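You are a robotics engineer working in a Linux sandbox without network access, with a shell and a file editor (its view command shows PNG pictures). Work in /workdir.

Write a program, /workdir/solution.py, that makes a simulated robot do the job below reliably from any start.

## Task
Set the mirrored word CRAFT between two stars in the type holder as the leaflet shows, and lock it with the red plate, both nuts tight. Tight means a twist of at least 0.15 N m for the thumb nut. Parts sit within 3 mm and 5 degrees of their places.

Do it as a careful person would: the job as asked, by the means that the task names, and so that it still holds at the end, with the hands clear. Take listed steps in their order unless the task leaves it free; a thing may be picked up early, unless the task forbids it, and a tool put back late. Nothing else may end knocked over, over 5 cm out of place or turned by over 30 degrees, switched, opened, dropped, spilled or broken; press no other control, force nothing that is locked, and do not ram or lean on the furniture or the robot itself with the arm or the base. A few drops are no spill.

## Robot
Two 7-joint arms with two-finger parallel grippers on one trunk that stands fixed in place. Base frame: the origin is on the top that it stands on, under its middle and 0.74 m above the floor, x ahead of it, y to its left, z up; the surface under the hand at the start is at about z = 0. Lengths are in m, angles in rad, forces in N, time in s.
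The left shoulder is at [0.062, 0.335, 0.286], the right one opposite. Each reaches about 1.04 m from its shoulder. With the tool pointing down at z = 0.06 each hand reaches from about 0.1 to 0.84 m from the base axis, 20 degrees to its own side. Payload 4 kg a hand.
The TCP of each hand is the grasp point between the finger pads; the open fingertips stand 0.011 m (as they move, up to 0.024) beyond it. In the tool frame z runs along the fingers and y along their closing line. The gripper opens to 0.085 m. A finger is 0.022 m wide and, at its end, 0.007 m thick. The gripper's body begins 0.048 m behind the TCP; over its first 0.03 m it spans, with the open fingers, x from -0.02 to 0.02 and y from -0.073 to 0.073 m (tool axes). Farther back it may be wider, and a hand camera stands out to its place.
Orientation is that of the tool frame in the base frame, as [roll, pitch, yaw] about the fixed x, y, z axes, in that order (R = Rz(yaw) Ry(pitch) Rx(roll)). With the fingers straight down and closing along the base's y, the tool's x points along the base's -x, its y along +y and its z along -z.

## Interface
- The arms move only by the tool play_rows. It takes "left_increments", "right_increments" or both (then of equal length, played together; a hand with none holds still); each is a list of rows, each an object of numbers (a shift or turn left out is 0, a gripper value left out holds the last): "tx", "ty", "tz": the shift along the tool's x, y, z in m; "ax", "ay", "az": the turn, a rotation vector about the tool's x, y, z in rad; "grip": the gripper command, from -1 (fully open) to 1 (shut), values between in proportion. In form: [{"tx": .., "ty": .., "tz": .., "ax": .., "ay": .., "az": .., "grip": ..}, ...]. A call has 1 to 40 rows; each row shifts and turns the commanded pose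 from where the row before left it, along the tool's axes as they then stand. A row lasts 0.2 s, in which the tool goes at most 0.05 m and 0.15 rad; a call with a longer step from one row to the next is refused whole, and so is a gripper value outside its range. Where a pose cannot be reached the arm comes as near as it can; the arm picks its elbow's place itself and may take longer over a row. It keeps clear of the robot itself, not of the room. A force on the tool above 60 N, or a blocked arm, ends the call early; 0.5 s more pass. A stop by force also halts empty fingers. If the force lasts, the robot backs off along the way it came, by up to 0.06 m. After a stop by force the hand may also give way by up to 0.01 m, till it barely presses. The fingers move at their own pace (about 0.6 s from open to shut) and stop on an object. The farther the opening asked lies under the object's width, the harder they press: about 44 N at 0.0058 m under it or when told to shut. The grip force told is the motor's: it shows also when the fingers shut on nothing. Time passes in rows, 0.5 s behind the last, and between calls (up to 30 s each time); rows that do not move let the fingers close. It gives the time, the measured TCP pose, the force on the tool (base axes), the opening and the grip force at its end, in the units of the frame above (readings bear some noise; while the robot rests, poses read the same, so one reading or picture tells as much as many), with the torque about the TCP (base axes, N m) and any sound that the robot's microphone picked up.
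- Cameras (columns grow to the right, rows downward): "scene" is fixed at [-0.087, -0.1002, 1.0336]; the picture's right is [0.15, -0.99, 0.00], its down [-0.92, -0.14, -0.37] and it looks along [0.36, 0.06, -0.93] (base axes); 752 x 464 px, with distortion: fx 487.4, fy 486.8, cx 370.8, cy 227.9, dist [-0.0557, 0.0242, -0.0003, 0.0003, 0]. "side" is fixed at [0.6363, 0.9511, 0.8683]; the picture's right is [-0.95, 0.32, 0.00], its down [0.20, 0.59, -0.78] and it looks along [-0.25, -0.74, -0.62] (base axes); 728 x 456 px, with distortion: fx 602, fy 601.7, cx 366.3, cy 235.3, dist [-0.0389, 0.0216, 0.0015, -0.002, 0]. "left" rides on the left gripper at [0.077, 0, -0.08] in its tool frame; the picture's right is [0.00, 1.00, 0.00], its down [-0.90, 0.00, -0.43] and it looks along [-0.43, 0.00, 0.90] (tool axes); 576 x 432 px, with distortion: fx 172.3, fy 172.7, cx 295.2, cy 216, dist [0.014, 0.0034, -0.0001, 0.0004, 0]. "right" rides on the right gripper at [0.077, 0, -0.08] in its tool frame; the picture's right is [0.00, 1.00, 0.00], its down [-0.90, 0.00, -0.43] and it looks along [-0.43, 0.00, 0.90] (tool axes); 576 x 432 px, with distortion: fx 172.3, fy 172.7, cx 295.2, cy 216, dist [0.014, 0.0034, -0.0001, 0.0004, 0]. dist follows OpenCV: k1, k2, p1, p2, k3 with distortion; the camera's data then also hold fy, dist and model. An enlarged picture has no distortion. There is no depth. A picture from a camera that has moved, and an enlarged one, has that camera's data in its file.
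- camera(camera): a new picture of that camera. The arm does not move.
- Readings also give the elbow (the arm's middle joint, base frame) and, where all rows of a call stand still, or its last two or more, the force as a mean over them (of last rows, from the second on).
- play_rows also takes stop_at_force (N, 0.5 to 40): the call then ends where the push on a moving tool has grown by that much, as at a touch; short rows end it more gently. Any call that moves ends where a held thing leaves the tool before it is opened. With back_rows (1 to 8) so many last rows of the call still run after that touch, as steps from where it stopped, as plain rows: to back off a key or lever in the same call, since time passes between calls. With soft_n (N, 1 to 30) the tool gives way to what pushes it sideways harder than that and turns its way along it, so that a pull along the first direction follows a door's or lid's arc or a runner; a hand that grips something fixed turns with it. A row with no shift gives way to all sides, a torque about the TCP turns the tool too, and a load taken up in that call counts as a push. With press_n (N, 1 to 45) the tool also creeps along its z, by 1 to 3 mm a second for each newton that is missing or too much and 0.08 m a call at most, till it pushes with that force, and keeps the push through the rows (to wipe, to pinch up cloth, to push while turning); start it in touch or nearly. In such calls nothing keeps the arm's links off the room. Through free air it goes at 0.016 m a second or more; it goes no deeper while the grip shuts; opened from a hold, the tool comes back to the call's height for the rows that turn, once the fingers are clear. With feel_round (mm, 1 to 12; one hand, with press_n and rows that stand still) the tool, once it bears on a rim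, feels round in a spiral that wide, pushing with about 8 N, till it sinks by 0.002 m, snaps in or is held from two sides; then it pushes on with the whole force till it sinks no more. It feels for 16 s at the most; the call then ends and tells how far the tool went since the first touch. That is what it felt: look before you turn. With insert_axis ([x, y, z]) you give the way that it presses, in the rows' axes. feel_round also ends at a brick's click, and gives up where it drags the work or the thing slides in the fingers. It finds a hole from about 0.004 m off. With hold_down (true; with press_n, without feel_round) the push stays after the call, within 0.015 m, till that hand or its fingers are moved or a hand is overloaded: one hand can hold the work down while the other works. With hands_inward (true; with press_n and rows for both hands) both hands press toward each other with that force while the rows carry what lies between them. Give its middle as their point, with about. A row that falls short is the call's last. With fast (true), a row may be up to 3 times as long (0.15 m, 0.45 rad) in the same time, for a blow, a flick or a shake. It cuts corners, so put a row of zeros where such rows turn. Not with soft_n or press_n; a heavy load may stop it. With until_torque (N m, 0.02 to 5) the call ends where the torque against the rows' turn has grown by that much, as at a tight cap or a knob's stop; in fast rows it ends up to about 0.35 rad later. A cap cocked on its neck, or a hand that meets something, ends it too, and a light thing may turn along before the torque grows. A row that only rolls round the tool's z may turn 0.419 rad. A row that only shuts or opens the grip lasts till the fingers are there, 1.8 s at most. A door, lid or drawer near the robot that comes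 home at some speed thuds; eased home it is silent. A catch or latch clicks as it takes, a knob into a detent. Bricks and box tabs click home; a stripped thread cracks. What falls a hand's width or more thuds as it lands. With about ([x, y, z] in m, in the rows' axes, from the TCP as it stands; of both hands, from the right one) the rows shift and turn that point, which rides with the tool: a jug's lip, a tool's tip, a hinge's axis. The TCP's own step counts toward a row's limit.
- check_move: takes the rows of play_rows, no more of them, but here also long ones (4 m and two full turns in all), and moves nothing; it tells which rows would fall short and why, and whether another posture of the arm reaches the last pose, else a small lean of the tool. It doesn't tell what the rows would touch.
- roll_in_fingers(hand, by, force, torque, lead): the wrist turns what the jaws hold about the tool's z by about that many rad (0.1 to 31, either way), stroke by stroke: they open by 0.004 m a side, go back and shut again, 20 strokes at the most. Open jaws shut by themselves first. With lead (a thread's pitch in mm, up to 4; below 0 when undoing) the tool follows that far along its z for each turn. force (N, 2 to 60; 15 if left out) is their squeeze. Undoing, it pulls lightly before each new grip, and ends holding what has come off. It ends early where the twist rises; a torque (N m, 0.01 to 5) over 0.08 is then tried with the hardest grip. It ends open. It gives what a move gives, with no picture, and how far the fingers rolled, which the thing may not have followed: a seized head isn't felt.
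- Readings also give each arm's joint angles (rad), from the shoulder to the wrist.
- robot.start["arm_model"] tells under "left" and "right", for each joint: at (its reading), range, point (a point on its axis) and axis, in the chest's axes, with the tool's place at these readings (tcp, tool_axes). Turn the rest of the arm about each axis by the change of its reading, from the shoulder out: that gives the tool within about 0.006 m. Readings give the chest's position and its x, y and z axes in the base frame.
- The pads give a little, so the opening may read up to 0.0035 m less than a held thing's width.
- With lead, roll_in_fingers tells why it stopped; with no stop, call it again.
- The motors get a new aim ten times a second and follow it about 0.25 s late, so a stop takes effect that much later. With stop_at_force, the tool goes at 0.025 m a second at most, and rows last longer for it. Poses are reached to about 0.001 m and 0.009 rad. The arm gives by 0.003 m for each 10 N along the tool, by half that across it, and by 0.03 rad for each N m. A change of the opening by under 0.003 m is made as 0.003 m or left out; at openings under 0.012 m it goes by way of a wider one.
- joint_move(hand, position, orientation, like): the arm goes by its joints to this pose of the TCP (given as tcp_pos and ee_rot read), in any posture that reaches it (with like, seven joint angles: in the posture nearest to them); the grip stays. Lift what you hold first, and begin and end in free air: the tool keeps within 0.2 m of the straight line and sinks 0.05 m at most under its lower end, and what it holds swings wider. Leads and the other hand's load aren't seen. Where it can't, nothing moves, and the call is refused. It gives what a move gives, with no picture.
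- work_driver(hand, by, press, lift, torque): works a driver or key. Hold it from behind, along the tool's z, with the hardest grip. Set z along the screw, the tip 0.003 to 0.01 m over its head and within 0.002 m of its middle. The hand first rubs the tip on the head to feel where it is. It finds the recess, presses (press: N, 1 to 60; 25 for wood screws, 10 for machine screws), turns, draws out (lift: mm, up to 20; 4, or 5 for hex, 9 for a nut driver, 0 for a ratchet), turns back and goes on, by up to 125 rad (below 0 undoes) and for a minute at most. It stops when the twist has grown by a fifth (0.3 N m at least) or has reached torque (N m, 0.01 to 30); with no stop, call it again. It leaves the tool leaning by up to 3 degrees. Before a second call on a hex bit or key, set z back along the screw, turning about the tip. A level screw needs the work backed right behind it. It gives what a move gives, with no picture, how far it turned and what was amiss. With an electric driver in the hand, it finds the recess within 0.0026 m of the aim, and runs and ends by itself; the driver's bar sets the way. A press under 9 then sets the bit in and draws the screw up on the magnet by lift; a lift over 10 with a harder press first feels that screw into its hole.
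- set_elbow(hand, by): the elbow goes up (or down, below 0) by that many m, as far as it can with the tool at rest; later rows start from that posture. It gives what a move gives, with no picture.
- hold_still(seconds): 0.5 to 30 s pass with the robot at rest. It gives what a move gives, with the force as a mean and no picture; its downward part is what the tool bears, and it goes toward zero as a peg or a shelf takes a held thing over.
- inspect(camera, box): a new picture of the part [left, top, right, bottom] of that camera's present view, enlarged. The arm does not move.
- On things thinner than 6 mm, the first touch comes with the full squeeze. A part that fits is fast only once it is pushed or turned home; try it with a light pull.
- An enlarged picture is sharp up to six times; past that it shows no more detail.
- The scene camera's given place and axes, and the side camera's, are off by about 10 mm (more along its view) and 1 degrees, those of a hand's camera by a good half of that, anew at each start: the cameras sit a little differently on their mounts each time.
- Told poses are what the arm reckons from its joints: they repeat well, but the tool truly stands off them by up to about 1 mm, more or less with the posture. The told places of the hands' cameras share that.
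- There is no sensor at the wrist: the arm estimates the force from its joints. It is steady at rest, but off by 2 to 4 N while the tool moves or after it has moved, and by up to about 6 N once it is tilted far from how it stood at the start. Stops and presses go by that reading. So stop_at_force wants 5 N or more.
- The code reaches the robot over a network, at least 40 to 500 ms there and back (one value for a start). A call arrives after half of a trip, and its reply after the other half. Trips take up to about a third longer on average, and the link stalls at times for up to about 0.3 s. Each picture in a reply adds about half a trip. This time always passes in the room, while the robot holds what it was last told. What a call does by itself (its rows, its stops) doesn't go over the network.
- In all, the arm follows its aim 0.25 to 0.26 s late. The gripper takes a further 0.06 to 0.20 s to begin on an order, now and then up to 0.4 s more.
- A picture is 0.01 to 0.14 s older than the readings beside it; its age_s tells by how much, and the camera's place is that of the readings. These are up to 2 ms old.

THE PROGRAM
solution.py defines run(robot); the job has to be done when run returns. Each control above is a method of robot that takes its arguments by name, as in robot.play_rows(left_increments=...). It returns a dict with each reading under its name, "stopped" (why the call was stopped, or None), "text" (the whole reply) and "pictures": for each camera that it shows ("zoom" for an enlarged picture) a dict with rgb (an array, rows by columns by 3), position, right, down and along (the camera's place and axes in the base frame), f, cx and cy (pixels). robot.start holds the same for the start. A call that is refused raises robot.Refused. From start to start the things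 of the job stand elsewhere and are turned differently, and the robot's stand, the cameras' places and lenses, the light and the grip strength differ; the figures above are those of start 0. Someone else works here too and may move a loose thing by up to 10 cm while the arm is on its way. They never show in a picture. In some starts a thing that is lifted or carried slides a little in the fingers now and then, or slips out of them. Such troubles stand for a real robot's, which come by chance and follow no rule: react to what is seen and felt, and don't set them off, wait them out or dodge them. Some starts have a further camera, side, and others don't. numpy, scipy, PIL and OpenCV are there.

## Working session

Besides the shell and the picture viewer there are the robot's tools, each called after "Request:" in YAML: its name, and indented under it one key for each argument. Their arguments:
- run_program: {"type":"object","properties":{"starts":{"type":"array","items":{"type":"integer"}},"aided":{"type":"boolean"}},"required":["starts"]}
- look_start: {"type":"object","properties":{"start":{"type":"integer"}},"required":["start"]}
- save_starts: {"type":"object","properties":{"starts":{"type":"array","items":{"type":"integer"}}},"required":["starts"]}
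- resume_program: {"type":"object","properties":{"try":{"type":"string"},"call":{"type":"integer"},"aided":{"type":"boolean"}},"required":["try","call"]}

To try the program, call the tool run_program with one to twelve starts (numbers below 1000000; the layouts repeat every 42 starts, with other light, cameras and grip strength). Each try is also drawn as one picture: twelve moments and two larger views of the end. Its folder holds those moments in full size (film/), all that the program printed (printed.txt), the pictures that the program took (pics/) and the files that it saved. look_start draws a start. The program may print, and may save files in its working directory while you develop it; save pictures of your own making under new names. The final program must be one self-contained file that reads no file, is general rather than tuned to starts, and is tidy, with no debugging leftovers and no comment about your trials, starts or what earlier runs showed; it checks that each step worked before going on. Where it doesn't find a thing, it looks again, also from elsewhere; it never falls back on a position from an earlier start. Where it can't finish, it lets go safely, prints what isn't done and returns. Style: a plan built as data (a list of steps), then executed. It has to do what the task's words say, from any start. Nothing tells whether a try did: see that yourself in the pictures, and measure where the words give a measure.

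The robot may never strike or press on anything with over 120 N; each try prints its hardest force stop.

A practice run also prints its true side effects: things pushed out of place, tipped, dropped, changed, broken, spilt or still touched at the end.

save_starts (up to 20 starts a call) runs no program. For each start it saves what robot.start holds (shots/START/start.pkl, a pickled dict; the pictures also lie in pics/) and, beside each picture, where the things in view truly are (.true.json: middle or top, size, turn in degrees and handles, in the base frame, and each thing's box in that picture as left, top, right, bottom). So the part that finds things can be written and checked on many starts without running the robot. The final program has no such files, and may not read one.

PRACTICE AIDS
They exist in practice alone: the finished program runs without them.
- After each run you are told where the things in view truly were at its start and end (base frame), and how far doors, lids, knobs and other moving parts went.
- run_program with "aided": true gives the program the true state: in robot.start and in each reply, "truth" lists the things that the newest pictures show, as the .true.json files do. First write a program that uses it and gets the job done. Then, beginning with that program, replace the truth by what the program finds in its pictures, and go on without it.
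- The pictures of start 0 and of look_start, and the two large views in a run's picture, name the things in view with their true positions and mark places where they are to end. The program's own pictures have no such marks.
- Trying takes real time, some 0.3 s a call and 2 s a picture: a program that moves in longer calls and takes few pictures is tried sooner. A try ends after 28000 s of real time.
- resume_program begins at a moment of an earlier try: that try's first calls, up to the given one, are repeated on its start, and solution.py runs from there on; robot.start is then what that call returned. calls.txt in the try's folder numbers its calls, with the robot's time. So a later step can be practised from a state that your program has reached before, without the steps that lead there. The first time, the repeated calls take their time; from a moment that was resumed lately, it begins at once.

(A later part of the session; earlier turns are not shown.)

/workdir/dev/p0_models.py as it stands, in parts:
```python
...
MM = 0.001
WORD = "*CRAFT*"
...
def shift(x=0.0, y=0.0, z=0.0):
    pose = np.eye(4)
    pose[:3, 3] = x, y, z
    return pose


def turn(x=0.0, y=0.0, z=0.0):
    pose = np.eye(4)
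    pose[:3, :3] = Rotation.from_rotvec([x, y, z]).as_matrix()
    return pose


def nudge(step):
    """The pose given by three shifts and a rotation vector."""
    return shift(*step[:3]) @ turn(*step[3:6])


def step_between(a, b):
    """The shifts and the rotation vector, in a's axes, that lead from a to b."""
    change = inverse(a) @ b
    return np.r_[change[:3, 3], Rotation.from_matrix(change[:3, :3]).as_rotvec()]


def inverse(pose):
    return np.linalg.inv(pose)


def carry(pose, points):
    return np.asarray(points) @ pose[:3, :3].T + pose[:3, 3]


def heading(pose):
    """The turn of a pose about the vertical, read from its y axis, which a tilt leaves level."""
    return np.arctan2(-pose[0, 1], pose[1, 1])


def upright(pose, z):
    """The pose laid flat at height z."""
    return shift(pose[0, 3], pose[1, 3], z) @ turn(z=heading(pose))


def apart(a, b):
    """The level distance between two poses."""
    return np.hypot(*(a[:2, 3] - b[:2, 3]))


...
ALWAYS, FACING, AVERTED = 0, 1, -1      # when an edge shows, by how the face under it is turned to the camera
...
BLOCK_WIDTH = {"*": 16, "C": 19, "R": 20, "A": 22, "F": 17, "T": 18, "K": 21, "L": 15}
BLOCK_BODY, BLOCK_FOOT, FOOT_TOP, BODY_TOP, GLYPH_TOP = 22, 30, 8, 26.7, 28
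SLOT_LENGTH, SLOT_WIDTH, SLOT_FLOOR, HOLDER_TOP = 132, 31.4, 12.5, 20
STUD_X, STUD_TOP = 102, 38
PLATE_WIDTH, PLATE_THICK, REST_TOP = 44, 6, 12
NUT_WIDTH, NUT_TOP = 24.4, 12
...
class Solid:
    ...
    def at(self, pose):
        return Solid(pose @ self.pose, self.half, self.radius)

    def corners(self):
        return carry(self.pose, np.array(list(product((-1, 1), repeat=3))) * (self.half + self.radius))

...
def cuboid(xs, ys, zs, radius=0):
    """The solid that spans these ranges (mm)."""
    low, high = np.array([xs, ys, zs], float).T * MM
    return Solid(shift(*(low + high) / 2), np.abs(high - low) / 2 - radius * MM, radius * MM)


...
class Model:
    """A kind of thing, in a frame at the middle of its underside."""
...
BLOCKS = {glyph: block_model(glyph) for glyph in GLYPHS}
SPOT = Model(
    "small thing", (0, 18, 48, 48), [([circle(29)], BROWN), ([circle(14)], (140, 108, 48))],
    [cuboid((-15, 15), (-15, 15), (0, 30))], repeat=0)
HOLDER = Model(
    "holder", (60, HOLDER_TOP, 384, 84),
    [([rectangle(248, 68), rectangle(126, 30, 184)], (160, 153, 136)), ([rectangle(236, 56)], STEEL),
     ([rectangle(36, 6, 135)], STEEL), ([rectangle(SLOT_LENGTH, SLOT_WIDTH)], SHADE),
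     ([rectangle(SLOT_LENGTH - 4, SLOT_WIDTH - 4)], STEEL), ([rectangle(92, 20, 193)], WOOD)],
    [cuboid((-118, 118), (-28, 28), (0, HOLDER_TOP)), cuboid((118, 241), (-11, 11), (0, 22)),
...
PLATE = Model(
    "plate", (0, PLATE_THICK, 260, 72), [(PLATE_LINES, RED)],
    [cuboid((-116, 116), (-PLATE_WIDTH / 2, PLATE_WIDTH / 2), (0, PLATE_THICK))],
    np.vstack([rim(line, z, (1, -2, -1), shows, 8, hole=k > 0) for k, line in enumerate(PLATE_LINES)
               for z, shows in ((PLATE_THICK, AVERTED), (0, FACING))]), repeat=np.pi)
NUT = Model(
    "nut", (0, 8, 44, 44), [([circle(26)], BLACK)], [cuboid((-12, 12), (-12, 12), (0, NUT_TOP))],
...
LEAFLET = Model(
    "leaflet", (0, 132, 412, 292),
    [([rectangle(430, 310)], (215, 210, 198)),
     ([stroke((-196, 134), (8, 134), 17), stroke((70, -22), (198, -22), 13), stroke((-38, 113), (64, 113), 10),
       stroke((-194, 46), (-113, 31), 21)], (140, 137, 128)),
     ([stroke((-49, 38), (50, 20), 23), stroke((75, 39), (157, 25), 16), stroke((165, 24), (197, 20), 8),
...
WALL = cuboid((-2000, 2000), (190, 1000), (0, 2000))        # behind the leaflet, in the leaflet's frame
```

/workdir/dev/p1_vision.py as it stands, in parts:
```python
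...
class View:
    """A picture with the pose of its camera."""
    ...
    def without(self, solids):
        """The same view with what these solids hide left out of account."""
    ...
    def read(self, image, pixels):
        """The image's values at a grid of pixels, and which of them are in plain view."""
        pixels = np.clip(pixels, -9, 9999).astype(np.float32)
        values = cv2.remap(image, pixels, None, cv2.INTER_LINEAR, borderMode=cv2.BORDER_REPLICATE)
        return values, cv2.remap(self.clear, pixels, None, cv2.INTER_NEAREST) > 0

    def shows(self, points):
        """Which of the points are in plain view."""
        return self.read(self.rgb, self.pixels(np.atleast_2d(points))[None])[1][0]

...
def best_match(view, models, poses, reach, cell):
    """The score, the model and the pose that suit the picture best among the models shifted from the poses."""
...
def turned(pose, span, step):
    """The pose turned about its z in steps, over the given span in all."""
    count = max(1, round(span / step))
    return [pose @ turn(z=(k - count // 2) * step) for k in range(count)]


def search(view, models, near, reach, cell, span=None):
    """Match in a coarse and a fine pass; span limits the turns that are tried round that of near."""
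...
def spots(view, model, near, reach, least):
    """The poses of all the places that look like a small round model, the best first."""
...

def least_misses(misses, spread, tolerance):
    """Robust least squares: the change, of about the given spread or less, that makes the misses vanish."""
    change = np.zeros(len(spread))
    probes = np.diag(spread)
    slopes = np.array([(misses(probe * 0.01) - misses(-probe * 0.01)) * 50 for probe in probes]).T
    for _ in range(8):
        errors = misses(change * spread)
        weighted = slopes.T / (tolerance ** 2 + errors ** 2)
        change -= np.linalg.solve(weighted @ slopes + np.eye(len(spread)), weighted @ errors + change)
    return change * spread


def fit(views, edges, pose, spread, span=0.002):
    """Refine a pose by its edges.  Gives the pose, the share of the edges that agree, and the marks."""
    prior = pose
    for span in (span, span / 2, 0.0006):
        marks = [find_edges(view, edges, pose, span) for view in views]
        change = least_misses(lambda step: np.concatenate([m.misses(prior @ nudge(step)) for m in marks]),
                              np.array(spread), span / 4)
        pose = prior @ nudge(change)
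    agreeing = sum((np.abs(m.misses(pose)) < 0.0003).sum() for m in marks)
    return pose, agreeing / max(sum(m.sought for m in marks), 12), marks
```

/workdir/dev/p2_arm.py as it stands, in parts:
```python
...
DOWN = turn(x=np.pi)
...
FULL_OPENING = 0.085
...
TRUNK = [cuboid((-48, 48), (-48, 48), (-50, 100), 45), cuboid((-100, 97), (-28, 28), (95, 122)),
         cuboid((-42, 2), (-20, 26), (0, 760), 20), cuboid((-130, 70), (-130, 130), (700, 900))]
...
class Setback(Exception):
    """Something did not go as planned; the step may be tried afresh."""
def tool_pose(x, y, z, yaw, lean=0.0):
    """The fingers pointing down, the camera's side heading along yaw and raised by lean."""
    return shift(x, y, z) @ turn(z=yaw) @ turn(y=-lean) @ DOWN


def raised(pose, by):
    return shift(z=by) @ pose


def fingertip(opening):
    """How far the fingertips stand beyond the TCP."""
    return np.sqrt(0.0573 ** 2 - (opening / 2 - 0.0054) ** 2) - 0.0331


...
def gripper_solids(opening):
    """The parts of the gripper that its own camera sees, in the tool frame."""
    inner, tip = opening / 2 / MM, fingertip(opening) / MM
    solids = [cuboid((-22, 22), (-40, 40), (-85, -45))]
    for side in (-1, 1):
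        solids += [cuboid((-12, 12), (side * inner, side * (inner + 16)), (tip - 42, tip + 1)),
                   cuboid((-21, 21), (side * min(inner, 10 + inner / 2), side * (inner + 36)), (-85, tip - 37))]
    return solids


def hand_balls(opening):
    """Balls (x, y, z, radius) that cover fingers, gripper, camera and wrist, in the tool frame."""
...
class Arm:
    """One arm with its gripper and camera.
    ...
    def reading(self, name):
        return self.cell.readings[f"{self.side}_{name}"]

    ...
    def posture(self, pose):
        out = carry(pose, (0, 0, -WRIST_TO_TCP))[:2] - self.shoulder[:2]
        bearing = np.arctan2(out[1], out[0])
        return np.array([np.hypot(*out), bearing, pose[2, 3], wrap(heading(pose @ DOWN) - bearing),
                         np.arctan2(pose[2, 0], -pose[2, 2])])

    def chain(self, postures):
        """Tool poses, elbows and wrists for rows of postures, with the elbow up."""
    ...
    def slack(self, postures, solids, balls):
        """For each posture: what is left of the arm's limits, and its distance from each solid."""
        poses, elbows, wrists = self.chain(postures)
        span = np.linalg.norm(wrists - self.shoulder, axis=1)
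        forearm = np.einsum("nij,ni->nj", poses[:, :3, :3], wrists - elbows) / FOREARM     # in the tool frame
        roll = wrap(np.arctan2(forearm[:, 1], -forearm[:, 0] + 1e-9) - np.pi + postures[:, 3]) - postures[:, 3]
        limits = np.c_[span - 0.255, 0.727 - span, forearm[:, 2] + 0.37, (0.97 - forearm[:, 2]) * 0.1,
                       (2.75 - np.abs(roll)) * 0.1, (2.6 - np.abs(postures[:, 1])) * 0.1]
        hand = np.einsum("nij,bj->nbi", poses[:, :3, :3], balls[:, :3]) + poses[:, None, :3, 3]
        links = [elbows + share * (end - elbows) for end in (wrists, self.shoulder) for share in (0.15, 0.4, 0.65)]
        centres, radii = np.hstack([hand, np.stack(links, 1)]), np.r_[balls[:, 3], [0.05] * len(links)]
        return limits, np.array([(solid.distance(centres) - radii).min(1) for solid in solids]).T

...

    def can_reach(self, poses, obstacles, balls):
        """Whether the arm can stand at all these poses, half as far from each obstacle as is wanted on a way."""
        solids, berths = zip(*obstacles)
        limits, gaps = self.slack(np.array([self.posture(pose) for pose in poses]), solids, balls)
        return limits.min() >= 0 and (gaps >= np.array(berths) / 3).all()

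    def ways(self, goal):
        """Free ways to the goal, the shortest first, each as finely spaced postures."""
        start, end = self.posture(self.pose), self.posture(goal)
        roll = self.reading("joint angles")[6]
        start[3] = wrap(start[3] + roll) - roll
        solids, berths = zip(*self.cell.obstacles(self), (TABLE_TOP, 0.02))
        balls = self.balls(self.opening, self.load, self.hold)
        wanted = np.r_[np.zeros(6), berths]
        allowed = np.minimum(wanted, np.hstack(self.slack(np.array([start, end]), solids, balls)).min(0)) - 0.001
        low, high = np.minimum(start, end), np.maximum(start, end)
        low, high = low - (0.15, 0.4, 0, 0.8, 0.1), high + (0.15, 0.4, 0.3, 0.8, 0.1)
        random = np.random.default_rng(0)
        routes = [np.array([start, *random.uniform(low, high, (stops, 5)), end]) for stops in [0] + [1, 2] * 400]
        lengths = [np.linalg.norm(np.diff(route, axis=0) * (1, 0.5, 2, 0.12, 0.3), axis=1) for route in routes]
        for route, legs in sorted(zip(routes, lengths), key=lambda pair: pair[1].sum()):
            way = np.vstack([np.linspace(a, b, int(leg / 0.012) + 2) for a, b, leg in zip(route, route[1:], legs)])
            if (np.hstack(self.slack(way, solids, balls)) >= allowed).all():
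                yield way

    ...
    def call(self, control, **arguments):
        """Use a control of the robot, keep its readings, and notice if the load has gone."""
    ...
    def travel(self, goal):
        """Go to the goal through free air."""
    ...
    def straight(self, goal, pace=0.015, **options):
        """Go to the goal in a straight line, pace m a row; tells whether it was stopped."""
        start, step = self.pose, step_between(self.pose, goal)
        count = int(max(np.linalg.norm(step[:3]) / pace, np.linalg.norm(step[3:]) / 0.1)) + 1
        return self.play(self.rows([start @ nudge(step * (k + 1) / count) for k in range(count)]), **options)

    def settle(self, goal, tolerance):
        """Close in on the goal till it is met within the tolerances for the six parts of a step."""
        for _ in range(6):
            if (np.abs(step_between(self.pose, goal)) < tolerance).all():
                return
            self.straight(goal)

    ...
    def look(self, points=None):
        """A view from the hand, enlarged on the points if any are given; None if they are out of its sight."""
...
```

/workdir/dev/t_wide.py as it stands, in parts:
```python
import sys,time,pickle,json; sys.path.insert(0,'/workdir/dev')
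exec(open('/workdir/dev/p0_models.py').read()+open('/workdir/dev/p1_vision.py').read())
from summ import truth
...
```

View /workdir/v/a.png

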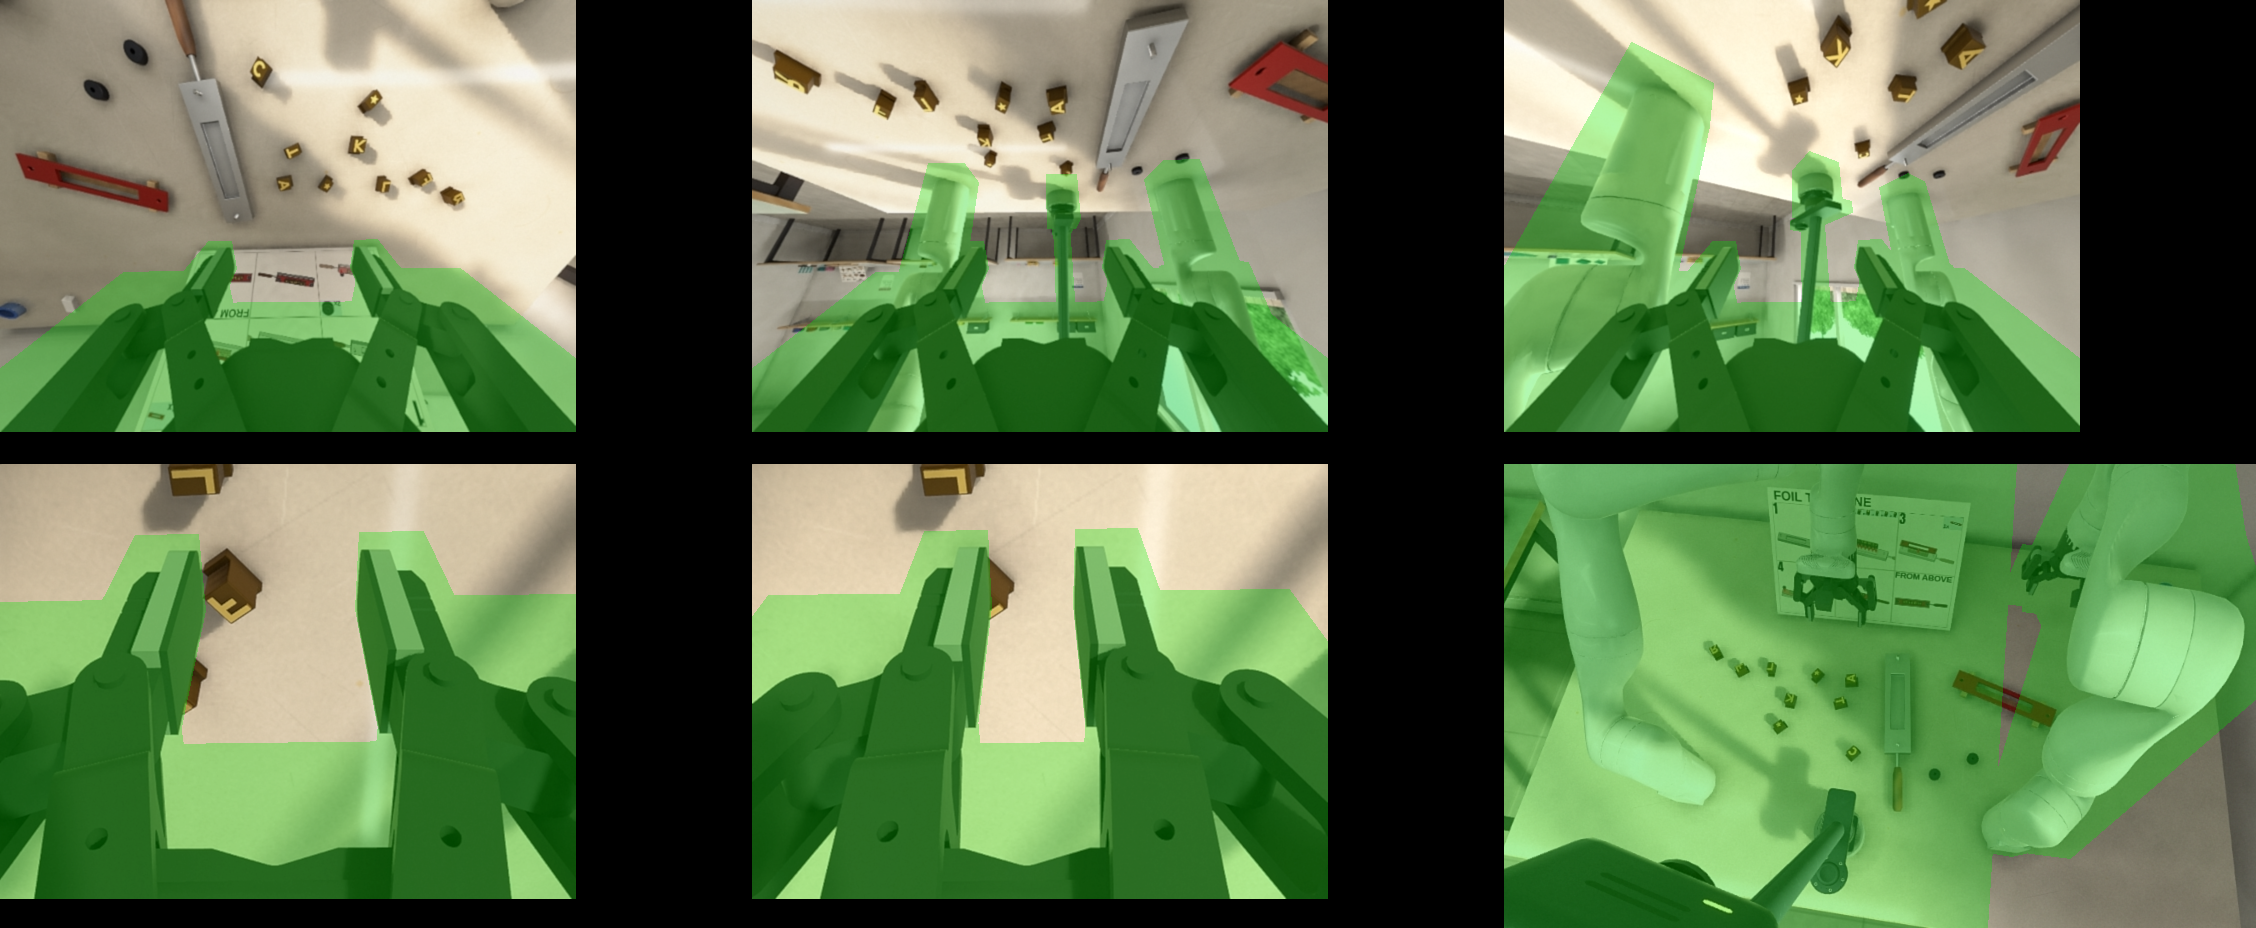

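```bash
cd /workdir; python3 - <<'E'
s=open('dev/p2_arm.py').read()
a=s.index('    def can_reach'); b=s.index('    def ways')
s=s[:a]+'''    def strain(self, poses, obstacles, balls):
        """How awkward the worst of these poses is for the arm; infinite if one is out of the question."""
        solids, berths = zip(*obstacles)
        limits, gaps = self.slack(np.array([self.posture(pose) for pose in poses]), solids, balls)
        room = (gaps / berths).min()
        if limits.min() < 0 or room < 0.25:
            return np.inf
        return 2 * max(0, 1 - room) + np.maximum(0, 1 - limits.min(0) / 0.06).sum()

'''+s[b:]
s=s.replace("cuboid((-22, 22), (-40, 40), (-85, -45))","cuboid((-22, 22), (-40, 40), (-85, -55))")
s=s.replace("(0.97 - forearm[:, 2]) * 0.1,","(0.98 - forearm[:, 2]) * 0.5,")
open('dev/p2_arm.py','w').write(s)
s=open('dev/p1_vision.py').read()
s=s.replace('''    agreeing = sum((np.abs(m.misses(pose)) < 0.0003).sum() for m in marks)
    return pose, agreeing / max(sum(m.sought for m in marks), 12), marks''','''    return pose, agreement(marks, [m.misses(pose) for m in marks]), marks''')
s=s.replace('''def fit(views''','''def agreement(marks, misses):
    """The share of the edges sought that lie within a pixel, or 0.3 mm, of where they should."""
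    close = (np.abs(miss) < np.maximum(np.linalg.norm(m.normals, axis=1), 0.0003) for m, miss in zip(marks, misses))
    return sum(c.sum() for c in close) / max(sum(m.sought for m in marks), 12)


def fit(views''')
open('dev/p1_vision.py','w').write(s)
s=open('dev/p0_models.py').read()
s=s.replace('''NUT = Model(''','''REST = Model(
    "plate rest", (0, REST_TOP, 184, 64), [],
    [cuboid((-92, 92), (-10, 10), (0, REST_TOP)), *(cuboid((x - 7, x + 7), (-32, 32), (0, REST_TOP)) for x in (-85, 85))])
NUT = Model(''')
open('dev/p0_models.py','w').write(s)
E
cat > dev/p3_cell.py <<'E'


# ---------------------------------------------------------------- knowing where things are

SURVEY_HEIGHT = 0.34
FLAT = (0.003, 0.003, 0.0005, 0.002, 0.002, 0.1)        # how far a fit may move a thing that stands on the table
ASKEW = (0.003, 0.003, 0.004, 0.05, 0.05, 0.1)          # ... one that may stand on something else
GRIPPED = (0.003, 0.0005, 0.002, 0.005, 0.05, 0.03)     # ... one between the fingers


@dataclass(eq=False)
class Thing:
    model: Model
    pose: np.ndarray
    seat: np.ndarray = None     # its pose in the holder's frame, once it has been put there

    def solids(self):
        return [solid.at(self.pose) for solid in self.model.solids]

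    def surroundings(self, margin):
        """Corners of a box round a small thing, for aiming a camera."""
        return replace(self.model.solids[0], radius=margin).at(self.pose).corners()


def solids_of(things):
    return [solid for thing in things for solid in thing.solids()]


def face_edges(model):
    """The edges that still show when a block has neighbours."""
    return model.edges[model.edges[:, 12] == ALWAYS] if model.name in BLOCKS else model.edges


class Cell:
    """The robot and what it knows of the things round it."""

    def __init__(self, robot):
        self.robot = robot
        self.readings = dict(robot.start)
        self.arms = [Arm(self, "left"), Arm(self, "right")]
        self.active = None
        self.things = []

    def all(self, model):
        return [thing for thing in self.things if thing.model is model]

    def one(self, model):
        return next(iter(self.all(model)), None)

    def loose(self, model):
        return [thing for thing in self.all(model) if thing.seat is None]

    def seated(self):
        return [thing for thing in self.things if thing.seat is not None]

    def forget(self, thing):
        self.things.remove(thing)

    def other(self, arm):
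        return self.arms[arm is self.arms[0]]

    def fixtures(self, arm):
        """What stays where it is, each solid with the berth that it is to be given."""
        fixed = [(solid, 0.025) for solid in (*TRUNK, arm.column)]
        for leaflet in self.all(LEAFLET):
            fixed += [(solid, 0.03) for solid in leaflet.solids()] + [(WALL.at(leaflet.pose), 0.05)]
        return fixed

    def obstacles(self, arm, ignore=(), other_parked=False):
        other = self.other(arm)
        things = [thing for thing in self.things if thing not in (arm.load, *ignore) and thing.model is not LEAFLET]
        return (self.fixtures(arm) + [(solid, 0.008) for solid in solids_of(things)]
                + [(solid, 0.05) for solid in other.solids(self.parking(other) if other_parked else None)])

    def parking(self, arm):
        """A posture out of the other arm's way and well clear of the wall."""
        postures = np.array([(0.3, bearing * arm.outward, SURVEY_HEIGHT, 0, 0) for bearing in (0.9, 0.6, 0.3, 0, -0.3)])
        solids, berths = zip(*self.fixtures(arm))
        room = (arm.slack(postures, solids, hand_balls(FULL_OPENING))[1] / berths).min(1)
        return postures[np.argmax(np.minimum(room, 1.5))]

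    def park(self, arm):
        pose = arm.chain(self.parking(arm)[None])[0][0]
        if np.abs(step_between(arm.pose, pose)).max() > 0.02:
            arm.travel(pose)

    def use(self, arm):
        """Make room for the arm, and have its camera ready for measuring."""
        self.park(self.other(arm))
        self.active = arm
        if not arm.calibrated:
            self.calibrate(arm)

    # -- finding

    def note(self, model, pose):
        """Record where one of the large things is; what is seated in the holder goes with it."""
        if not self.all(model):
            self.things.append(Thing(model, pose))
        self.one(model).pose = pose
        for thing in self.seated():
            thing.pose = self.one(HOLDER).pose @ thing.seat

    def holder_look(self):
        """The holder's model with what is seated in it painted on."""
        layers = [([carry(thing.seat, np.c_[line, np.zeros(len(line))] * MM)[:, :2] / MM for line in lines], colour)
                  for thing in self.seated() for lines, colour in thing.model.paint]
        return replace(HOLDER, paint=HOLDER.paint + layers, window=(60, 30 if layers else HOLDER_TOP, 384, 84))

    def find_leaflet(self, view):
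        """Seek the leaflet, which stands ahead of the robot or to one side and faces the work."""
        stands = [turn(z=angle) @ shift(y=distance) for angle in np.radians(np.arange(-200, 21, 10))
                  for distance in np.arange(0.25, 0.8, 0.1)]
        score, _, pose = best_match(view, [LEAFLET], stands, np.array([0.75, 0.12]), 0.008)
        for _ in range(2):
            score, _, pose = best_match(view, [LEAFLET], turned(pose, 0.21, 0.03), 0.03, 0.004)
        return score, pose

    def scan(self, arm):
        """Take in all that the arm's camera sees from where it is."""
        view = arm.look().without(TRUNK[:3] + [arm.column] + self.other(arm).solids())
        below = upright(view.pose, 0)
        view = view.without(solids_of(self.all(LEAFLET)))
        if not self.all(PLATE):
            score, _, pose = search(view, [PLATE], raised(below, REST_TOP * MM), 0.55, 0.005)
            if score > 0.75:
                self.note(PLATE, pose)
                if not self.all(REST):
                    self.note(REST, upright(pose, 0))
        view = view.without(solids_of(self.loose(PLATE) + self.all(REST)))
        if not self.all(HOLDER):
            score, _, pose = search(view, [self.holder_look()], below, 0.55, 0.005)
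            if score > 0.6:
                self.note(HOLDER, pose)
        view = view.without(solids_of(self.all(HOLDER) + self.seated()))
        for spot in spots(view, SPOT, below, 0.6, 0.4) + spots(view, NUT, below, 0.6, 0.5):
            within = any(np.hypot(*(spot[:2, 3] - a.shoulder[:2])) < 0.98 for a in self.arms)
            free = all(solid.distance(spot[:3, 3]) > 0.01 for solid, _ in self.obstacles(arm))
            if within and free and view.shows(raised(spot, 0.015)[:3, 3]).all():
                self.things.append(self.recognise(arm, spot)[0])

    def recognise(self, arm, near):
        """The small thing that stands about there, and how well its edges agree with that."""
        unknown = Thing(SPOT, upright(near, 0))
        view = arm.look(unknown.surroundings(0.012))
        if view is None:
            return unknown, 0
        score, model, pose = max(search(view, [NUT], unknown.pose, 0.02, 0.0015),
                                 search(view, list(BLOCKS.values()), unknown.pose, 0.02, 0.001), key=lambda m: m[0])
        if score < 0.55:
            return unknown, 0
        guesses = turned(pose, 2 * np.pi, 2 * np.pi / 5) if model is BLOCKS["*"] else [pose]
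        spread = np.multiply(FLAT, (1, 1, 1, 1, 1, model is not NUT))
        pose, support, _ = max((fit([view], model.edges, guess, spread) for guess in guesses), key=lambda f: f[1])
        return (Thing(model, upright(pose, 0)), support) if support > 0.4 else (unknown, 0)

    def viewpoints(self):
        """Arms and poses from which, taken together, the whole table is seen."""
        for x, y, spin in ((0.40, 0.18, 1.6), (0.58, 0.1, 1.6), (0.26, 0.1, 0), (0.42, 0.02, -1.4), (0.33, 0.36, 0)):
            for arm in self.arms:
                yield arm, tool_pose(x, y * arm.outward, SURVEY_HEIGHT, spin * arm.outward)

    def survey(self, enough):
        """Look round with the hands, from one place after another, till enough is known."""
        self.things = [thing for thing in self.things if thing.model is not SPOT]
        for arm, pose in self.viewpoints():
            if arm.strain([pose], self.obstacles(arm, other_parked=True), hand_balls(FULL_OPENING)) < np.inf:
                self.park(self.other(arm))
                arm.travel(pose)
                self.scan(arm)
                if enough():
                    return
        raise Setback("not everything that is needed can be found")

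    # -- measuring

    def calibration_poses(self, arm, thing):
        bearing = arm.posture(thing.pose @ DOWN)[1]
        return [upright(thing.pose, thing.pose[2, 3] + z) @ turn(z=bearing + spin - heading(thing.pose))
                @ shift(-ahead, aside) @ DOWN
                for spin, ahead, aside, z in ((-1.5, 0.04, 0.04, 0.085), (0, 0.04, 0, 0.22), (0, 0.077, 0, 0.08),
                                              (0, 0, 0, 0.08), (1.5, 0.04, -0.04, 0.085))]

    def calibrate(self, arm):
        """Find how the camera truly sits on the hand, from several views of one block."""
        obstacles, balls = self.obstacles(arm), hand_balls(FULL_OPENING)
        thing = min((thing for thing in self.things if thing.model.name in BLOCKS),
                    key=lambda thing: arm.strain(self.calibration_poses(arm, thing), obstacles, balls)
                    + 0.2 * (thing.model.name in WORD) + 0.2 * apart(thing.pose, arm.pose))
        marks = []
        for pose in self.calibration_poses(arm, thing):
            arm.travel(pose)
            view = arm.look(thing.surroundings(0.015))
            score, _, guess = search(view, [thing.model], thing.pose, 0.02, 0.001, span=0.6)
            _, support, seen = fit([view], face_edges(thing.model), guess, (0.005, 0.005, 0.01, 0.02, 0.02, 0.1), 0.0015)
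            if score < 0.5 or support < 0.6:
                if thing.seat is None:
                    self.forget(thing)
                raise Setback(f"block {thing.model.name} is no longer where it was")
            marks += seen

        def misses(step):
            pose = thing.pose @ nudge([*step[6:8], 0, 0, 0, step[8]])
            return [m.misses(pose, m.view.told @ nudge(step[:6])) for m in marks]

        step = np.zeros(9)
        for tolerance in (0.01, 0.001, 0.0002):
            step = least_misses(lambda change: np.concatenate(misses(change)),
                                np.array([0.006] * 3 + [0.012] * 3 + [0.02, 0.02, 0.1]), tolerance, step)
        if agreement(marks, misses(step)) < 0.75:
            raise Setback("the views for calibrating the camera do not agree")
        arm.correction, arm.calibrated = nudge(step[:6]), True

    def close_ups(self, arm, pose, stretches):
        """Enlarged views of stretches (mm) along the holder or the plate."""
        boxes = (cuboid(stretch, (-32, 32), (0, 12)).at(pose).corners() for stretch in stretches)
        return [view for view in map(arm.look, boxes) if view is not None]

    def measure_plate(self, arm):
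        """Measure the plate where it lies loose."""
        plate = self.one(PLATE)
        score, _, pose = search(arm.look(), [PLATE], plate.pose, 0.03, 0.002, span=0.6)
        views = self.close_ups(arm, pose, ((-125, -20), (20, 125))) if score > 0.6 else []
        fits = [fit(views, PLATE.edges, pose, ASKEW, 0.005)] if views else []
        if not fits or fits[0][1] < 0.5:
            self.forget(plate)
            raise Setback("the plate is no longer where it was")
        plate.pose = fits[0][0]

    def measure_holder(self, arm):
        """Measure the holder and all that is seated in it; tells whether it was where it was thought to be."""
        holder = self.one(HOLDER)
        load = solids_of([arm.load] if arm.load else [])
        score, _, guess = search(arm.look().without(load), [self.holder_look()], holder.pose, 0.12, 0.003, span=1.2)
        if score < 0.45:
            self.forget(holder)
            raise Setback("the holder is no longer where it was")
        if apart(guess, holder.pose) > 0.012 or abs(step_between(guess, holder.pose)[5]) > 0.08:
            self.note(HOLDER, guess)
            return False
        views = self.close_ups(arm, raised(guess, HOLDER_TOP * MM), ((-122, -45), (-40, 40), (45, 122)))
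        views = [view.without(load) for view in views]
        fits = []
        for start, span in ((holder.pose, 0.0015), (guess, 0.004)):
            covered = [solid.at(start @ thing.seat) for thing in self.seated() for solid in thing.model.solids]
            fits.append(fit([view.without(covered) for view in views], HOLDER.edges, start, FLAT, span))
        pose, support, _ = max(fits, key=lambda f: f[1])
        if support < 0.35:
            raise Setback("the holder's edges cannot be made out")
        self.note(HOLDER, upright(pose, pose[2, 3]))
        for thing in self.seated():
            self.measure_seat(thing, views)
        return True

    def measure_seat(self, thing, views):
        covered = solids_of(nut for nut in self.seated() if nut.model is NUT and nut is not thing)
        views = [view.without(covered) for view in views]
        spread = np.multiply(ASKEW, (1, 1, 0.3, 0.3, 0.3, thing.model is not NUT))
        pose, support, _ = fit(views, face_edges(thing.model), thing.pose, spread)
        if support > 0.5:
            thing.pose, thing.seat = pose, inverse(self.one(HOLDER).pose) @ pose
        return support

    def measure_load(self, arm):
        """Measure how the load sits between the fingers."""
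        load = arm.load
        if load.model is PLATE:
            views, guess = self.close_ups(arm, load.pose, ((-125, -20), (20, 125))), load.pose
        else:
            views = [arm.look(load.surroundings(0.006))]
            guess = search(views[0], [load.model], load.pose, 0.008, 0.001, span=0.01)[2]
        spread = np.multiply(GRIPPED, (1, 1, 1, 1, 1, load.model is not NUT))
        fits = [fit(views, load.model.edges, start, spread, span) for start, span in ((load.pose, 0.002), (guess, 0.005))]
        pose, support, _ = max(fits, key=lambda f: f[1])
        if support < 0.5:
            raise Setback(f"the {load.model.name} cannot be made out in the fingers")
        load.pose, arm.hold = pose, inverse(arm.pose) @ pose
E
cat > dev/p4_job.py <<'E'


# ---------------------------------------------------------------- handling things

HOVER = 0.05            # how high the underside of a load travels over the table
TOUCH = 8               # the force (N) that ends a guarded move
LOOSELY = (0.0005, 0.0005, 0.001, 0.01, 0.01, 0.01)
CLOSELY = (0.0004, 0.0002, 0.001, 0.008, 0.008, 0.008)


@dataclass
class Grip:
    """A way to hold a thing."""
    pose: np.ndarray    # of the tool, in the thing's frame
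    width: float
    final: bool         # whether the thing can be put in its place from this grip
    cost: float


def grip_at(width, tips, yaw, lean, final, along=0):
    """A grip with the lowest corner of the fingertips at a given height (mm) on the thing."""
    height = tips + 8 * np.cos(lean) + 11 * abs(np.sin(lean))
    pose = tool_pose(along * MM, 0, height * MM, yaw, lean) @ shift(z=0.008 - fingertip(width * MM))
    return Grip(pose, width * MM, final, 2 * abs(lean) + 3 * (not final))


def grips_for(model):
    leans = np.radians([0, 8, 16, 24, 32, 40, 48, -8, -16, -24])
    if model is PLATE:
        return [grip_at(PLATE_WIDTH, 1.5, yaw, lean, abs(lean) < 0.3) for yaw in (0, np.pi) for lean in leans[:4]]
    if model is NUT:
        return [grip_at(NUT_WIDTH, 3, yaw, lean, lean == 0) for yaw in np.arange(12) * np.pi / 6 for lean in leans]
    width = BLOCK_WIDTH[model.name]
    clear_of_neighbour = (22 - width) / 2 + 1
    return ([grip_at(BLOCK_BODY, 12, yaw, 0, True, clear_of_neighbour) for yaw in (0, np.pi)]
            + [grip_at(width if k % 2 else BLOCK_BODY, 11, k * np.pi / 2, lean, False)
               for k in range(4) for lean in leans])


def overviews(cell, tool, model):
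    """Poses, turned like the tool, from which the holder is in view past a load of that kind."""
    middle = upright(cell.one(HOLDER).pose, 0.11)
    lean = cell.arms[0].posture(tool)[4]
    level = tool_pose(*middle[:3, 3], heading(tool @ DOWN))
    offsets = [shift(y=side * 0.065) for side in (-1, 1)] if model is PLATE else [shift(-0.062)]
    return [level @ offset @ turn(y=lean) for offset in offsets]


def best_overview(cell, arm, tool, model, obstacles, balls):
    return min(((arm.strain([pose], obstacles, balls), pose) for pose in overviews(cell, tool, model)),
               key=lambda option: option[0])


def picking_strain(cell, arm, thing, pose, grip):
    tool = pose @ grip.pose
    obstacles = cell.obstacles(arm, [thing], other_parked=True)
    return arm.strain([tool, raised(tool, HOVER)], obstacles, hand_balls(grip.width + 0.014))


def placing_strain(cell, arm, thing, grip, seat):
    tool = cell.one(HOLDER).pose @ seat @ grip.pose
    obstacles = cell.obstacles(arm, cell.things, other_parked=True)
    balls = arm.balls(grip.width, thing, inverse(grip.pose))
    return (arm.strain([tool, raised(tool, HOVER)], obstacles, balls)
            + 0.5 * best_overview(cell, arm, tool, thing.model, obstacles, balls)[0])


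def direct_options(cell, thing, pose, seats):
    """(cost, arm, grip, seat) for each way to take the thing from the pose straight to its place."""
    for arm in cell.arms:
        placings = {}
        for grip in (grip for grip in grips_for(thing.model) if grip.final):
            cost = picking_strain(cell, arm, thing, pose, grip) + grip.cost + 0.6 * (arm is not cell.active)
            for seat in seats if cost < np.inf else []:
                key = (seat @ grip.pose).round(4).tobytes()
                if key not in placings:
                    placings[key] = placing_strain(cell, arm, thing, grip, seat)
                if placings[key] < np.inf:
                    yield cost + placings[key], arm, grip, seat


def free_spots(cell, arm, thing, grip):
    """(strain, pose) for clear places on the table where the arm can set the thing down, the nearest first."""
    solids = solids_of(other for other in cell.things if other is not thing) + TRUNK
    room = 0.055 + thing.model.solids[0].half[0]
    places = [shift(x, y) for x in np.arange(0.18, 0.64, 0.03) for y in np.arange(-0.27, 0.28, 0.03)]
    for place in sorted(places, key=lambda place: apart(place, thing.pose)):
        if min(solid.distance(place[:3, 3]) for solid in solids) > room:
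            for pose in turned(place @ turn(z=heading(thing.pose)), 2 * np.pi, np.pi / 4):
                strain = picking_strain(cell, arm, thing, pose, grip)
                if strain < np.inf:
                    yield strain, pose


def choose(cell, model, seats):
    """The best way on for a loose thing of this kind: (thing, arm, grip, goal).

    The goal is one of the seats, or, if the grip is not a final one, a spot from where a final one works.
    """
    options = [(cost, thing, arm, grip, seat) for thing in cell.loose(model)
               for cost, arm, grip, seat in direct_options(cell, thing, thing.pose, seats)]
    if not options:
        picks = [(picking_strain(cell, arm, thing, thing.pose, grip) + grip.cost, thing, arm, grip)
                 for thing in cell.loose(model) for arm in cell.arms for grip in grips_for(model)]
        for cost, thing, arm, grip in sorted(picks, key=lambda pick: pick[0])[:4]:
            spots_seen = zip(free_spots(cell, arm, thing, grip), range(400)) if cost < np.inf else []
            for (strain, pose), _ in spots_seen:
                onward = min((option[0] for option in direct_options(cell, thing, pose, seats)), default=np.inf)
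                if onward < np.inf:
                    options.append((cost + strain + onward, thing, arm, replace(grip, final=False), pose))
                    if strain + onward < 1:
                        break
            if options:
                break
    if not options:
        raise Setback(f"no way is found to bring the {model.name} to its place")
    return min(options, key=lambda option: option[0])[1:]


def approach(cell, arm, thing, grip):
    """Hover over the thing and measure it; tells whether it is as it was thought to be."""
    expected = thing.pose
    arm.grip(grip.width + 0.014)
    arm.travel(raised(expected @ grip.pose, HOVER))
    if thing.model is PLATE:
        cell.measure_plate(arm)
    else:
        found, _ = cell.recognise(arm, expected)
        if found.model is not thing.model:
            cell.forget(thing)
            cell.things.append(found)
            return False
        thing.pose = found.pose if thing.model is not NUT else shift(*found.pose[:3, 3] - expected[:3, 3]) @ expected
    return apart(thing.pose, expected) < 0.015 and abs(step_between(thing.pose, expected)[5]) < 0.2


def take(arm, thing, grip):
    tool = thing.pose @ grip.pose
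    arm.straight(raised(tool, 0.024))
    arm.settle(raised(tool, 0.024), LOOSELY)
    if arm.straight(tool, 0.004, stop_at_force=TOUCH):
        raise Setback(f"the fingers met something on their way down to the {thing.model.name}")
    arm.grip(0)
    if not -0.0045 < arm.opening - grip.width < 0.002:
        raise Setback(f"the fingers did not close on the {thing.model.name}")
    hold = inverse(arm.pose) @ thing.pose
    arm.load, arm.hold = thing, shift(y=-hold[1, 3]) @ hold
    arm.straight(raised(arm.pose, HOVER), 0.01)


def release(arm, rise):
    arm.load = None
    arm.grip(min(arm.opening + 0.012, FULL_OPENING))
    arm.straight(raised(arm.pose, rise))


def put_down(arm, pose):
    tool = pose @ inverse(arm.hold)
    arm.travel(raised(tool, HOVER))
    if not arm.straight(raised(tool, 0.006), 0.004, stop_at_force=TOUCH):
        arm.straight(raised(tool, -0.001), 0.001, stop_at_force=TOUCH)
    arm.load.pose = upright(arm.load.pose, 0)
    release(arm, HOVER)


def fetch(cell, model, seats):
    """Get a thing of this kind into a grip from which it can be seated.  Gives the arm and the seat."""
    for _ in range(6):
        if not (cell.loose(model) and cell.all(HOLDER)):
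            cell.survey(lambda: cell.loose(model) and cell.all(HOLDER))
        thing, arm, grip, goal = choose(cell, model, seats)
        cell.use(arm)
        if approach(cell, arm, thing, grip):
            take(arm, thing, grip)
            if grip.final:
                return arm, goal
            put_down(arm, goal)
    raise Setback(f"the {model.name} cannot be got hold of")


def view_holder(cell, arm, seat=None):
    """Measure the holder from over it, with the tool turned as it is to be for seating its load."""
    for _ in range(3):
        tool = cell.one(HOLDER).pose @ seat @ inverse(arm.hold) if arm.load else arm.pose
        balls = arm.balls(arm.opening, arm.load, arm.hold)
        arm.travel(best_overview(cell, arm, tool, arm.load and arm.load.model, cell.obstacles(arm), balls)[1])
        if cell.measure_holder(arm):
            return
    raise Setback("the holder does not stay where it is")


def lower_onto(cell, arm, seat, mouth):
    """Bring the load down into its seat; mouth is how high over that it is still free.  Gives the height left."""
    def goal(height):
        return raised(cell.one(HOLDER).pose @ seat @ inverse(arm.hold), height)

    above = HOVER - seat[2, 3]
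    arm.travel(goal(above))
    arm.settle(goal(above), LOOSELY)
    if not arm.straight(goal(mouth), 0.004, stop_at_force=TOUCH):
        arm.settle(goal(mouth), CLOSELY)
        arm.straight(goal(0), 0.0015, stop_at_force=TOUCH)
    return arm.pose[2, 3] - goal(0)[2, 3]


def leave_seated(cell, arm):
    """Let the load go where it is in the holder, and see how it sits."""
    thing = arm.load
    thing.seat = inverse(cell.one(HOLDER).pose) @ thing.pose
    release(arm, 0.04)
    view_holder(cell, arm)
    return thing


# ---------------------------------------------------------------- the steps

def block_seat(index):
    """Where a block belongs: the row starts at the holder's free end, with a hair of play between blocks."""
    widths = [BLOCK_WIDTH[glyph] for glyph in WORD[::-1]]
    return shift((0.5 + 0.25 * index + sum(widths[:index]) + widths[index] / 2 - SLOT_LENGTH / 2) * MM, 0, SLOT_FLOOR * MM)


def look_round(cell):
    views = [View(picture) for name, picture in cell.robot.start["pictures"].items() if name in ("scene", "side")]
    hands = [solid for arm in cell.arms for solid in arm.solids()[3:]]
    score, pose = max((cell.find_leaflet(view.without(hands)) for view in views), key=lambda found: found[0])
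    if score > 0.4:
        cell.note(LEAFLET, pose)
    for arm in cell.arms:
        arm.straight(raised(arm.pose, SURVEY_HEIGHT - arm.pose[2, 3]), 0.03)
    needed = [BLOCKS[glyph] for glyph in WORD] + [HOLDER, PLATE, NUT, NUT]
    cell.survey(lambda: all(len(cell.all(model)) >= needed.count(model) for model in needed))


def set_block(cell, index):
    model, seat = BLOCKS[WORD[::-1][index]], block_seat(index)
    arm, _ = fetch(cell, model, [seat])
    half = BLOCK_WIDTH[model.name] / 2 * MM
    for _ in range(3):
        view_holder(cell, arm, seat)
        cell.measure_load(arm)
        row_end = max([-SLOT_LENGTH / 2 * MM] + [thing.seat[0, 3] + thing.model.solids[0].half[0] for thing in cell.seated()])
        play = min(0.002, (SLOT_LENGTH / 2 * MM - row_end) / 2 - half)
        entry = shift(row_end + play + half - seat[0, 3], 0, 0.0005) @ seat
        if lower_onto(cell, arm, entry, (HOLDER_TOP - SLOT_FLOOR + 2) * MM) < 0.003:
            break
        arm.straight(raised(arm.pose, 0.03))
    else:
        raise Setback(f"block {model.name} does not go into the slot")
    if index < len(WORD) - 1:
        slide = cell.one(HOLDER).pose[:3, 0] * (seat[0, 3] - entry[0, 3])
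        arm.straight(shift(*slide) @ arm.pose, 0.001, stop_at_force=TOUCH)
    leave_seated(cell, arm)


def lay_plate(cell):
    seats = [shift(z=HOLDER_TOP * MM) @ turn(z=yaw) for yaw in (0, np.pi)]
    arm, seat = fetch(cell, PLATE, seats)
    for _ in range(3):
        view_holder(cell, arm, seat)
        cell.measure_load(arm)
        if lower_onto(cell, arm, seat, (STUD_TOP - HOLDER_TOP + 4) * MM) < 0.003:
            break
        arm.straight(raised(arm.pose, 0.03))
    else:
        raise Setback("the plate does not go down over the studs")
    leave_seated(cell, arm)


def fit_nut(cell, end):
    seats = [shift(end * STUD_X * MM, 0, (STUD_TOP - 3) * MM) @ turn(z=yaw) for yaw in np.arange(12) * np.pi / 6]
    arm, seat = fetch(cell, NUT, seats)
    view_holder(cell, arm, seat)
    cell.measure_load(arm)
    lower_onto(cell, arm, seat, 0.006)
    nut, arm.load = arm.load, None
    for _ in range(4):
        reply = arm.call("roll_in_fingers", hand=arm.side, by=25, force=15, torque=0.25, lead=1.0)
        print(reply["text"])
        if "twist" in reply["text"]:
            break
    arm.load = nut
    nut.pose = arm.pose @ arm.hold
    leave_seated(cell, arm)


def stand_clear(cell):
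    for arm in cell.arms:
        cell.park(arm)


def recover(cell):
    """After a setback: fingers up and empty."""
    for arm in cell.arms:
        if not arm.load and arm.opening < 0.06:
            arm.grip(arm.opening + 0.02)
        if arm.pose[2, 3] < 0.085:
            arm.straight(raised(arm.pose, 0.09 - arm.pose[2, 3]))
        if arm.load:
            grip = Grip(inverse(arm.hold), arm.opening, False, 0)
            spot = next((pose for strain, pose in free_spots(cell, arm, arm.load, grip) if strain < 1), None)
            put_down(arm, spot)


PLAN = [
    ("find the parts", look_round),
    *((f"set block {index + 1}, {glyph}", set_block, index) for index, glyph in enumerate(WORD[::-1])),
    ("lay the plate on", lay_plate),
    ("tighten the nut at the free end", fit_nut, -1),
    ("tighten the nut at the handle", fit_nut, 1),
    ("take the hands away", stand_clear),
]


def run(robot):
    cell = Cell(robot)
    for number, (title, action, *arguments) in enumerate(PLAN):
        for _ in range(3):
            try:
                action(cell, *arguments)
                print(f"Done: {title}")
                break
            except Setback as setback:
                print(f"Setback in '{title}': {setback}")
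                recover(cell)
        else:
            print("Not done:", "; ".join(step[0] for step in PLAN[number:]))
            return
E
python3 - <<'E'
s=open('/workdir/dev/p1_vision.py').read()
a=s.index('def least_misses'); b=s.index('def agreement')
s=s[:a]+'''def least_misses(misses, spread, tolerance, change):
    """Robust least squares: improve the change, of about the given spread, that is to make the misses vanish."""
    slopes = np.array([(misses(change + probe * 0.01) - misses(change - probe * 0.01)) * 50
                       for probe in np.diag(spread)]).T
    scaled = change / np.maximum(spread, 1e-9)
    for _ in range(8):
        errors = misses(scaled * spread)
        weighted = slopes.T / (tolerance ** 2 + errors ** 2)
        scaled -= np.linalg.solve(weighted @ slopes + np.eye(len(spread)), weighted @ errors + scaled)
    return scaled * spread


'''+s[b:]
s=s.replace('''    prior = pose
    for span in''','''    prior, change = pose, np.zeros(6)
    for span in''').replace("np.array(spread), span / 4)","np.array(spread), span / 4, change)")
open('/workdir/dev/p1_vision.py','w').write(s)
E
cat > dev/hook.py <<'E'


# ---- development hooks (not part of the final program)
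import pickle as _pk, time as _tm, traceback as _tb, builtins as _bi
np.set_printoptions(precision=2, suppress=True, linewidth=200)
_LOG, _TXT = [], []
_ST = dict(t=0.0, pic=0, call=0)
def dbg(*a):
    _TXT.append('[%3d %3d %5.1f] ' % (_ST['call'], _ST['pic'], _ST['t']) + ' '.join(str(x) for x in a))
def print(*a):
    dbg('>>', *a); _bi.print(*a)
def _p(p): return '(%.1f %.1f %.1f|%.1f)' % (*(p[:3, 3] * 1000), np.degrees(heading(p)))
def _s(a, b): return '[%.2f %.2f %.2f|%.1f %.1f %.1f]' % tuple(step_between(a, b) * 1000)
class _Rec:
    def __init__(s, r): s.r = r; s.start = r.start; s.Refused = r.Refused
    def __getattr__(s, n):
        def f(**k):
            try: rep = getattr(s.r, n)(**k)
            except s.r.Refused as e:
                _LOG.append((n, k, e.args)); dbg('REFUSED', n, e); raise
            _ST['call'] += 1; _ST['t'] = rep.get('time', _ST['t']); _ST['pic'] += bool(rep.get('pictures'))
            c = dict(rep); c['pictures'] = {a: {x: y for x, y in b.items() if x != 'rgb'} for a, b in (rep.get('pictures') or {}).items()}
            _LOG.append((n, k, c))
            if n == 'check_move':
                if 'every row' not in rep['text']: dbg('check', rep['text'][:300].replace('\n', ' '))
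            elif rep.get('stopped'): dbg('STOP', rep['stopped'])
            for line in rep['text'].splitlines():
                if 'sound' in line or 'heard' in line: dbg('SOUND', line)
            if n == 'roll_in_fingers': dbg('ROLL', {a: b for a, b in k.items()}, rep['text'][:420].replace('\n', ' | '))
            return rep
        return f
def _wrap(o, n, after):
    f = getattr(o, n) if not isinstance(o, dict) else o[n]
    def g(*a, **k):
        t = _tm.time(); r = f(*a, **k); m = after(r, *a, **k)
        if m: dbg(n, m, '(%.1fs)' % (_tm.time() - t) if _tm.time() - t > 3 else '')
        return r
    o.__setitem__(n, g) if isinstance(o, dict) else setattr(o, n, g)
_G = globals()
_wrap(_G, 'search', lambda r, v, ms, near, *a, **k: '%s %.2f %s' % (r[1].name, r[0], _p(r[2])))
_wrap(_G, 'fit', lambda r, v, e, p, *a, **k: 'sup %.2f n %s %s d%s' % (r[1], [(len(m.points), int(m.sought)) for m in r[2]], _p(r[0]), _s(p, r[0])))
_wrap(_G, 'spots', lambda r, v, m, *a: '%s %d' % (m.name, len(r)))
_wrap(_G, 'choose', lambda r, *a: '%s %s %s final %s q %s goal %s' % (r[0].model.name, _p(r[0].pose), r[1].side, r[2].final, r[1].posture(r[0].pose @ r[2].pose), _p(r[3])))
_wrap(_G, 'lower_onto', lambda r, c, a, s, m: 'left %.2f load in holder %s F %s' % (r * 1000, _s(c.one(HOLDER).pose @ s, a.load.pose), a.reading('wrist_force')))
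_wrap(Cell, 'find_leaflet', lambda r, *a: '%.2f %s' % (r[0], _p(r[1])))
_wrap(Cell, 'recognise', lambda r, *a: '%s %.2f %s' % (r[0].model.name, r[1], _p(r[0].pose)))
_wrap(Cell, 'calibrate', lambda r, c, a: '%s %s' % (a.side, _s(np.eye(4), a.correction)))
_wrap(Cell, 'measure_holder', lambda r, c, a: '%s %s seats %s' % (r, _p(c.one(HOLDER).pose), ' '.join(t.model.name + _p(t.seat) for t in c.seated())))
_wrap(Cell, 'measure_load', lambda r, c, a: 'hold %s w %.1f' % (_s(DOWN, a.hold), a.opening * 1000))
_wrap(Arm, 'travel', lambda r, a, g: '%s %s err %s j %s' % (a.side, _p(g @ DOWN), _s(g, a.pose), np.array(a.reading('joint angles'))))
_wrap(Arm, 'straight', lambda r, a, g, *x, **k: '%s %s err %s F %s' % (r, _p(g @ DOWN), _s(g, a.pose), a.reading('wrist_force')))
_wrap(Arm, 'grip', lambda r, a, w: '%.1f -> %.1f' % (w * 1000, a.opening * 1000))
_run = run
def run(robot):
    t = _tm.time()
    try: _run(_Rec(robot))
    except Exception: print(_tb.format_exc())
    finally:
        _bi.print('real time %.0f, sim %.0f, calls %d, pictures %d' % (_tm.time() - t, _ST['t'], _ST['call'], _ST['pic']))
        open('dbg.txt', 'w').write('\n'.join(_TXT) + '\n'); _pk.dump((robot.start, _LOG), open('log.pkl', 'wb'))
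E
cat > dev/build.sh <<'E'
#!/bin/bash
# build.sh [extra files]: solution.py = parts + extras
cd /workdir/dev; cat p0_models.py p1_vision.py p2_arm.py p3_cell.py p4_job.py "$@" > ../solution.py; python3 -m py_compile ../solution.py; rm -rf ../__pycache__; wc -l ../solution.py
E
chmod +x dev/build.sh; cat > dev/x1.py <<'E'
PLAN = PLAN[:3]
E
dev/build.sh hook.py x1.py; python3 -m pyflakes solution.py 2>&1 | head
```

```text
1374 ../solution.py
python3.13: No module named pyflakes
```

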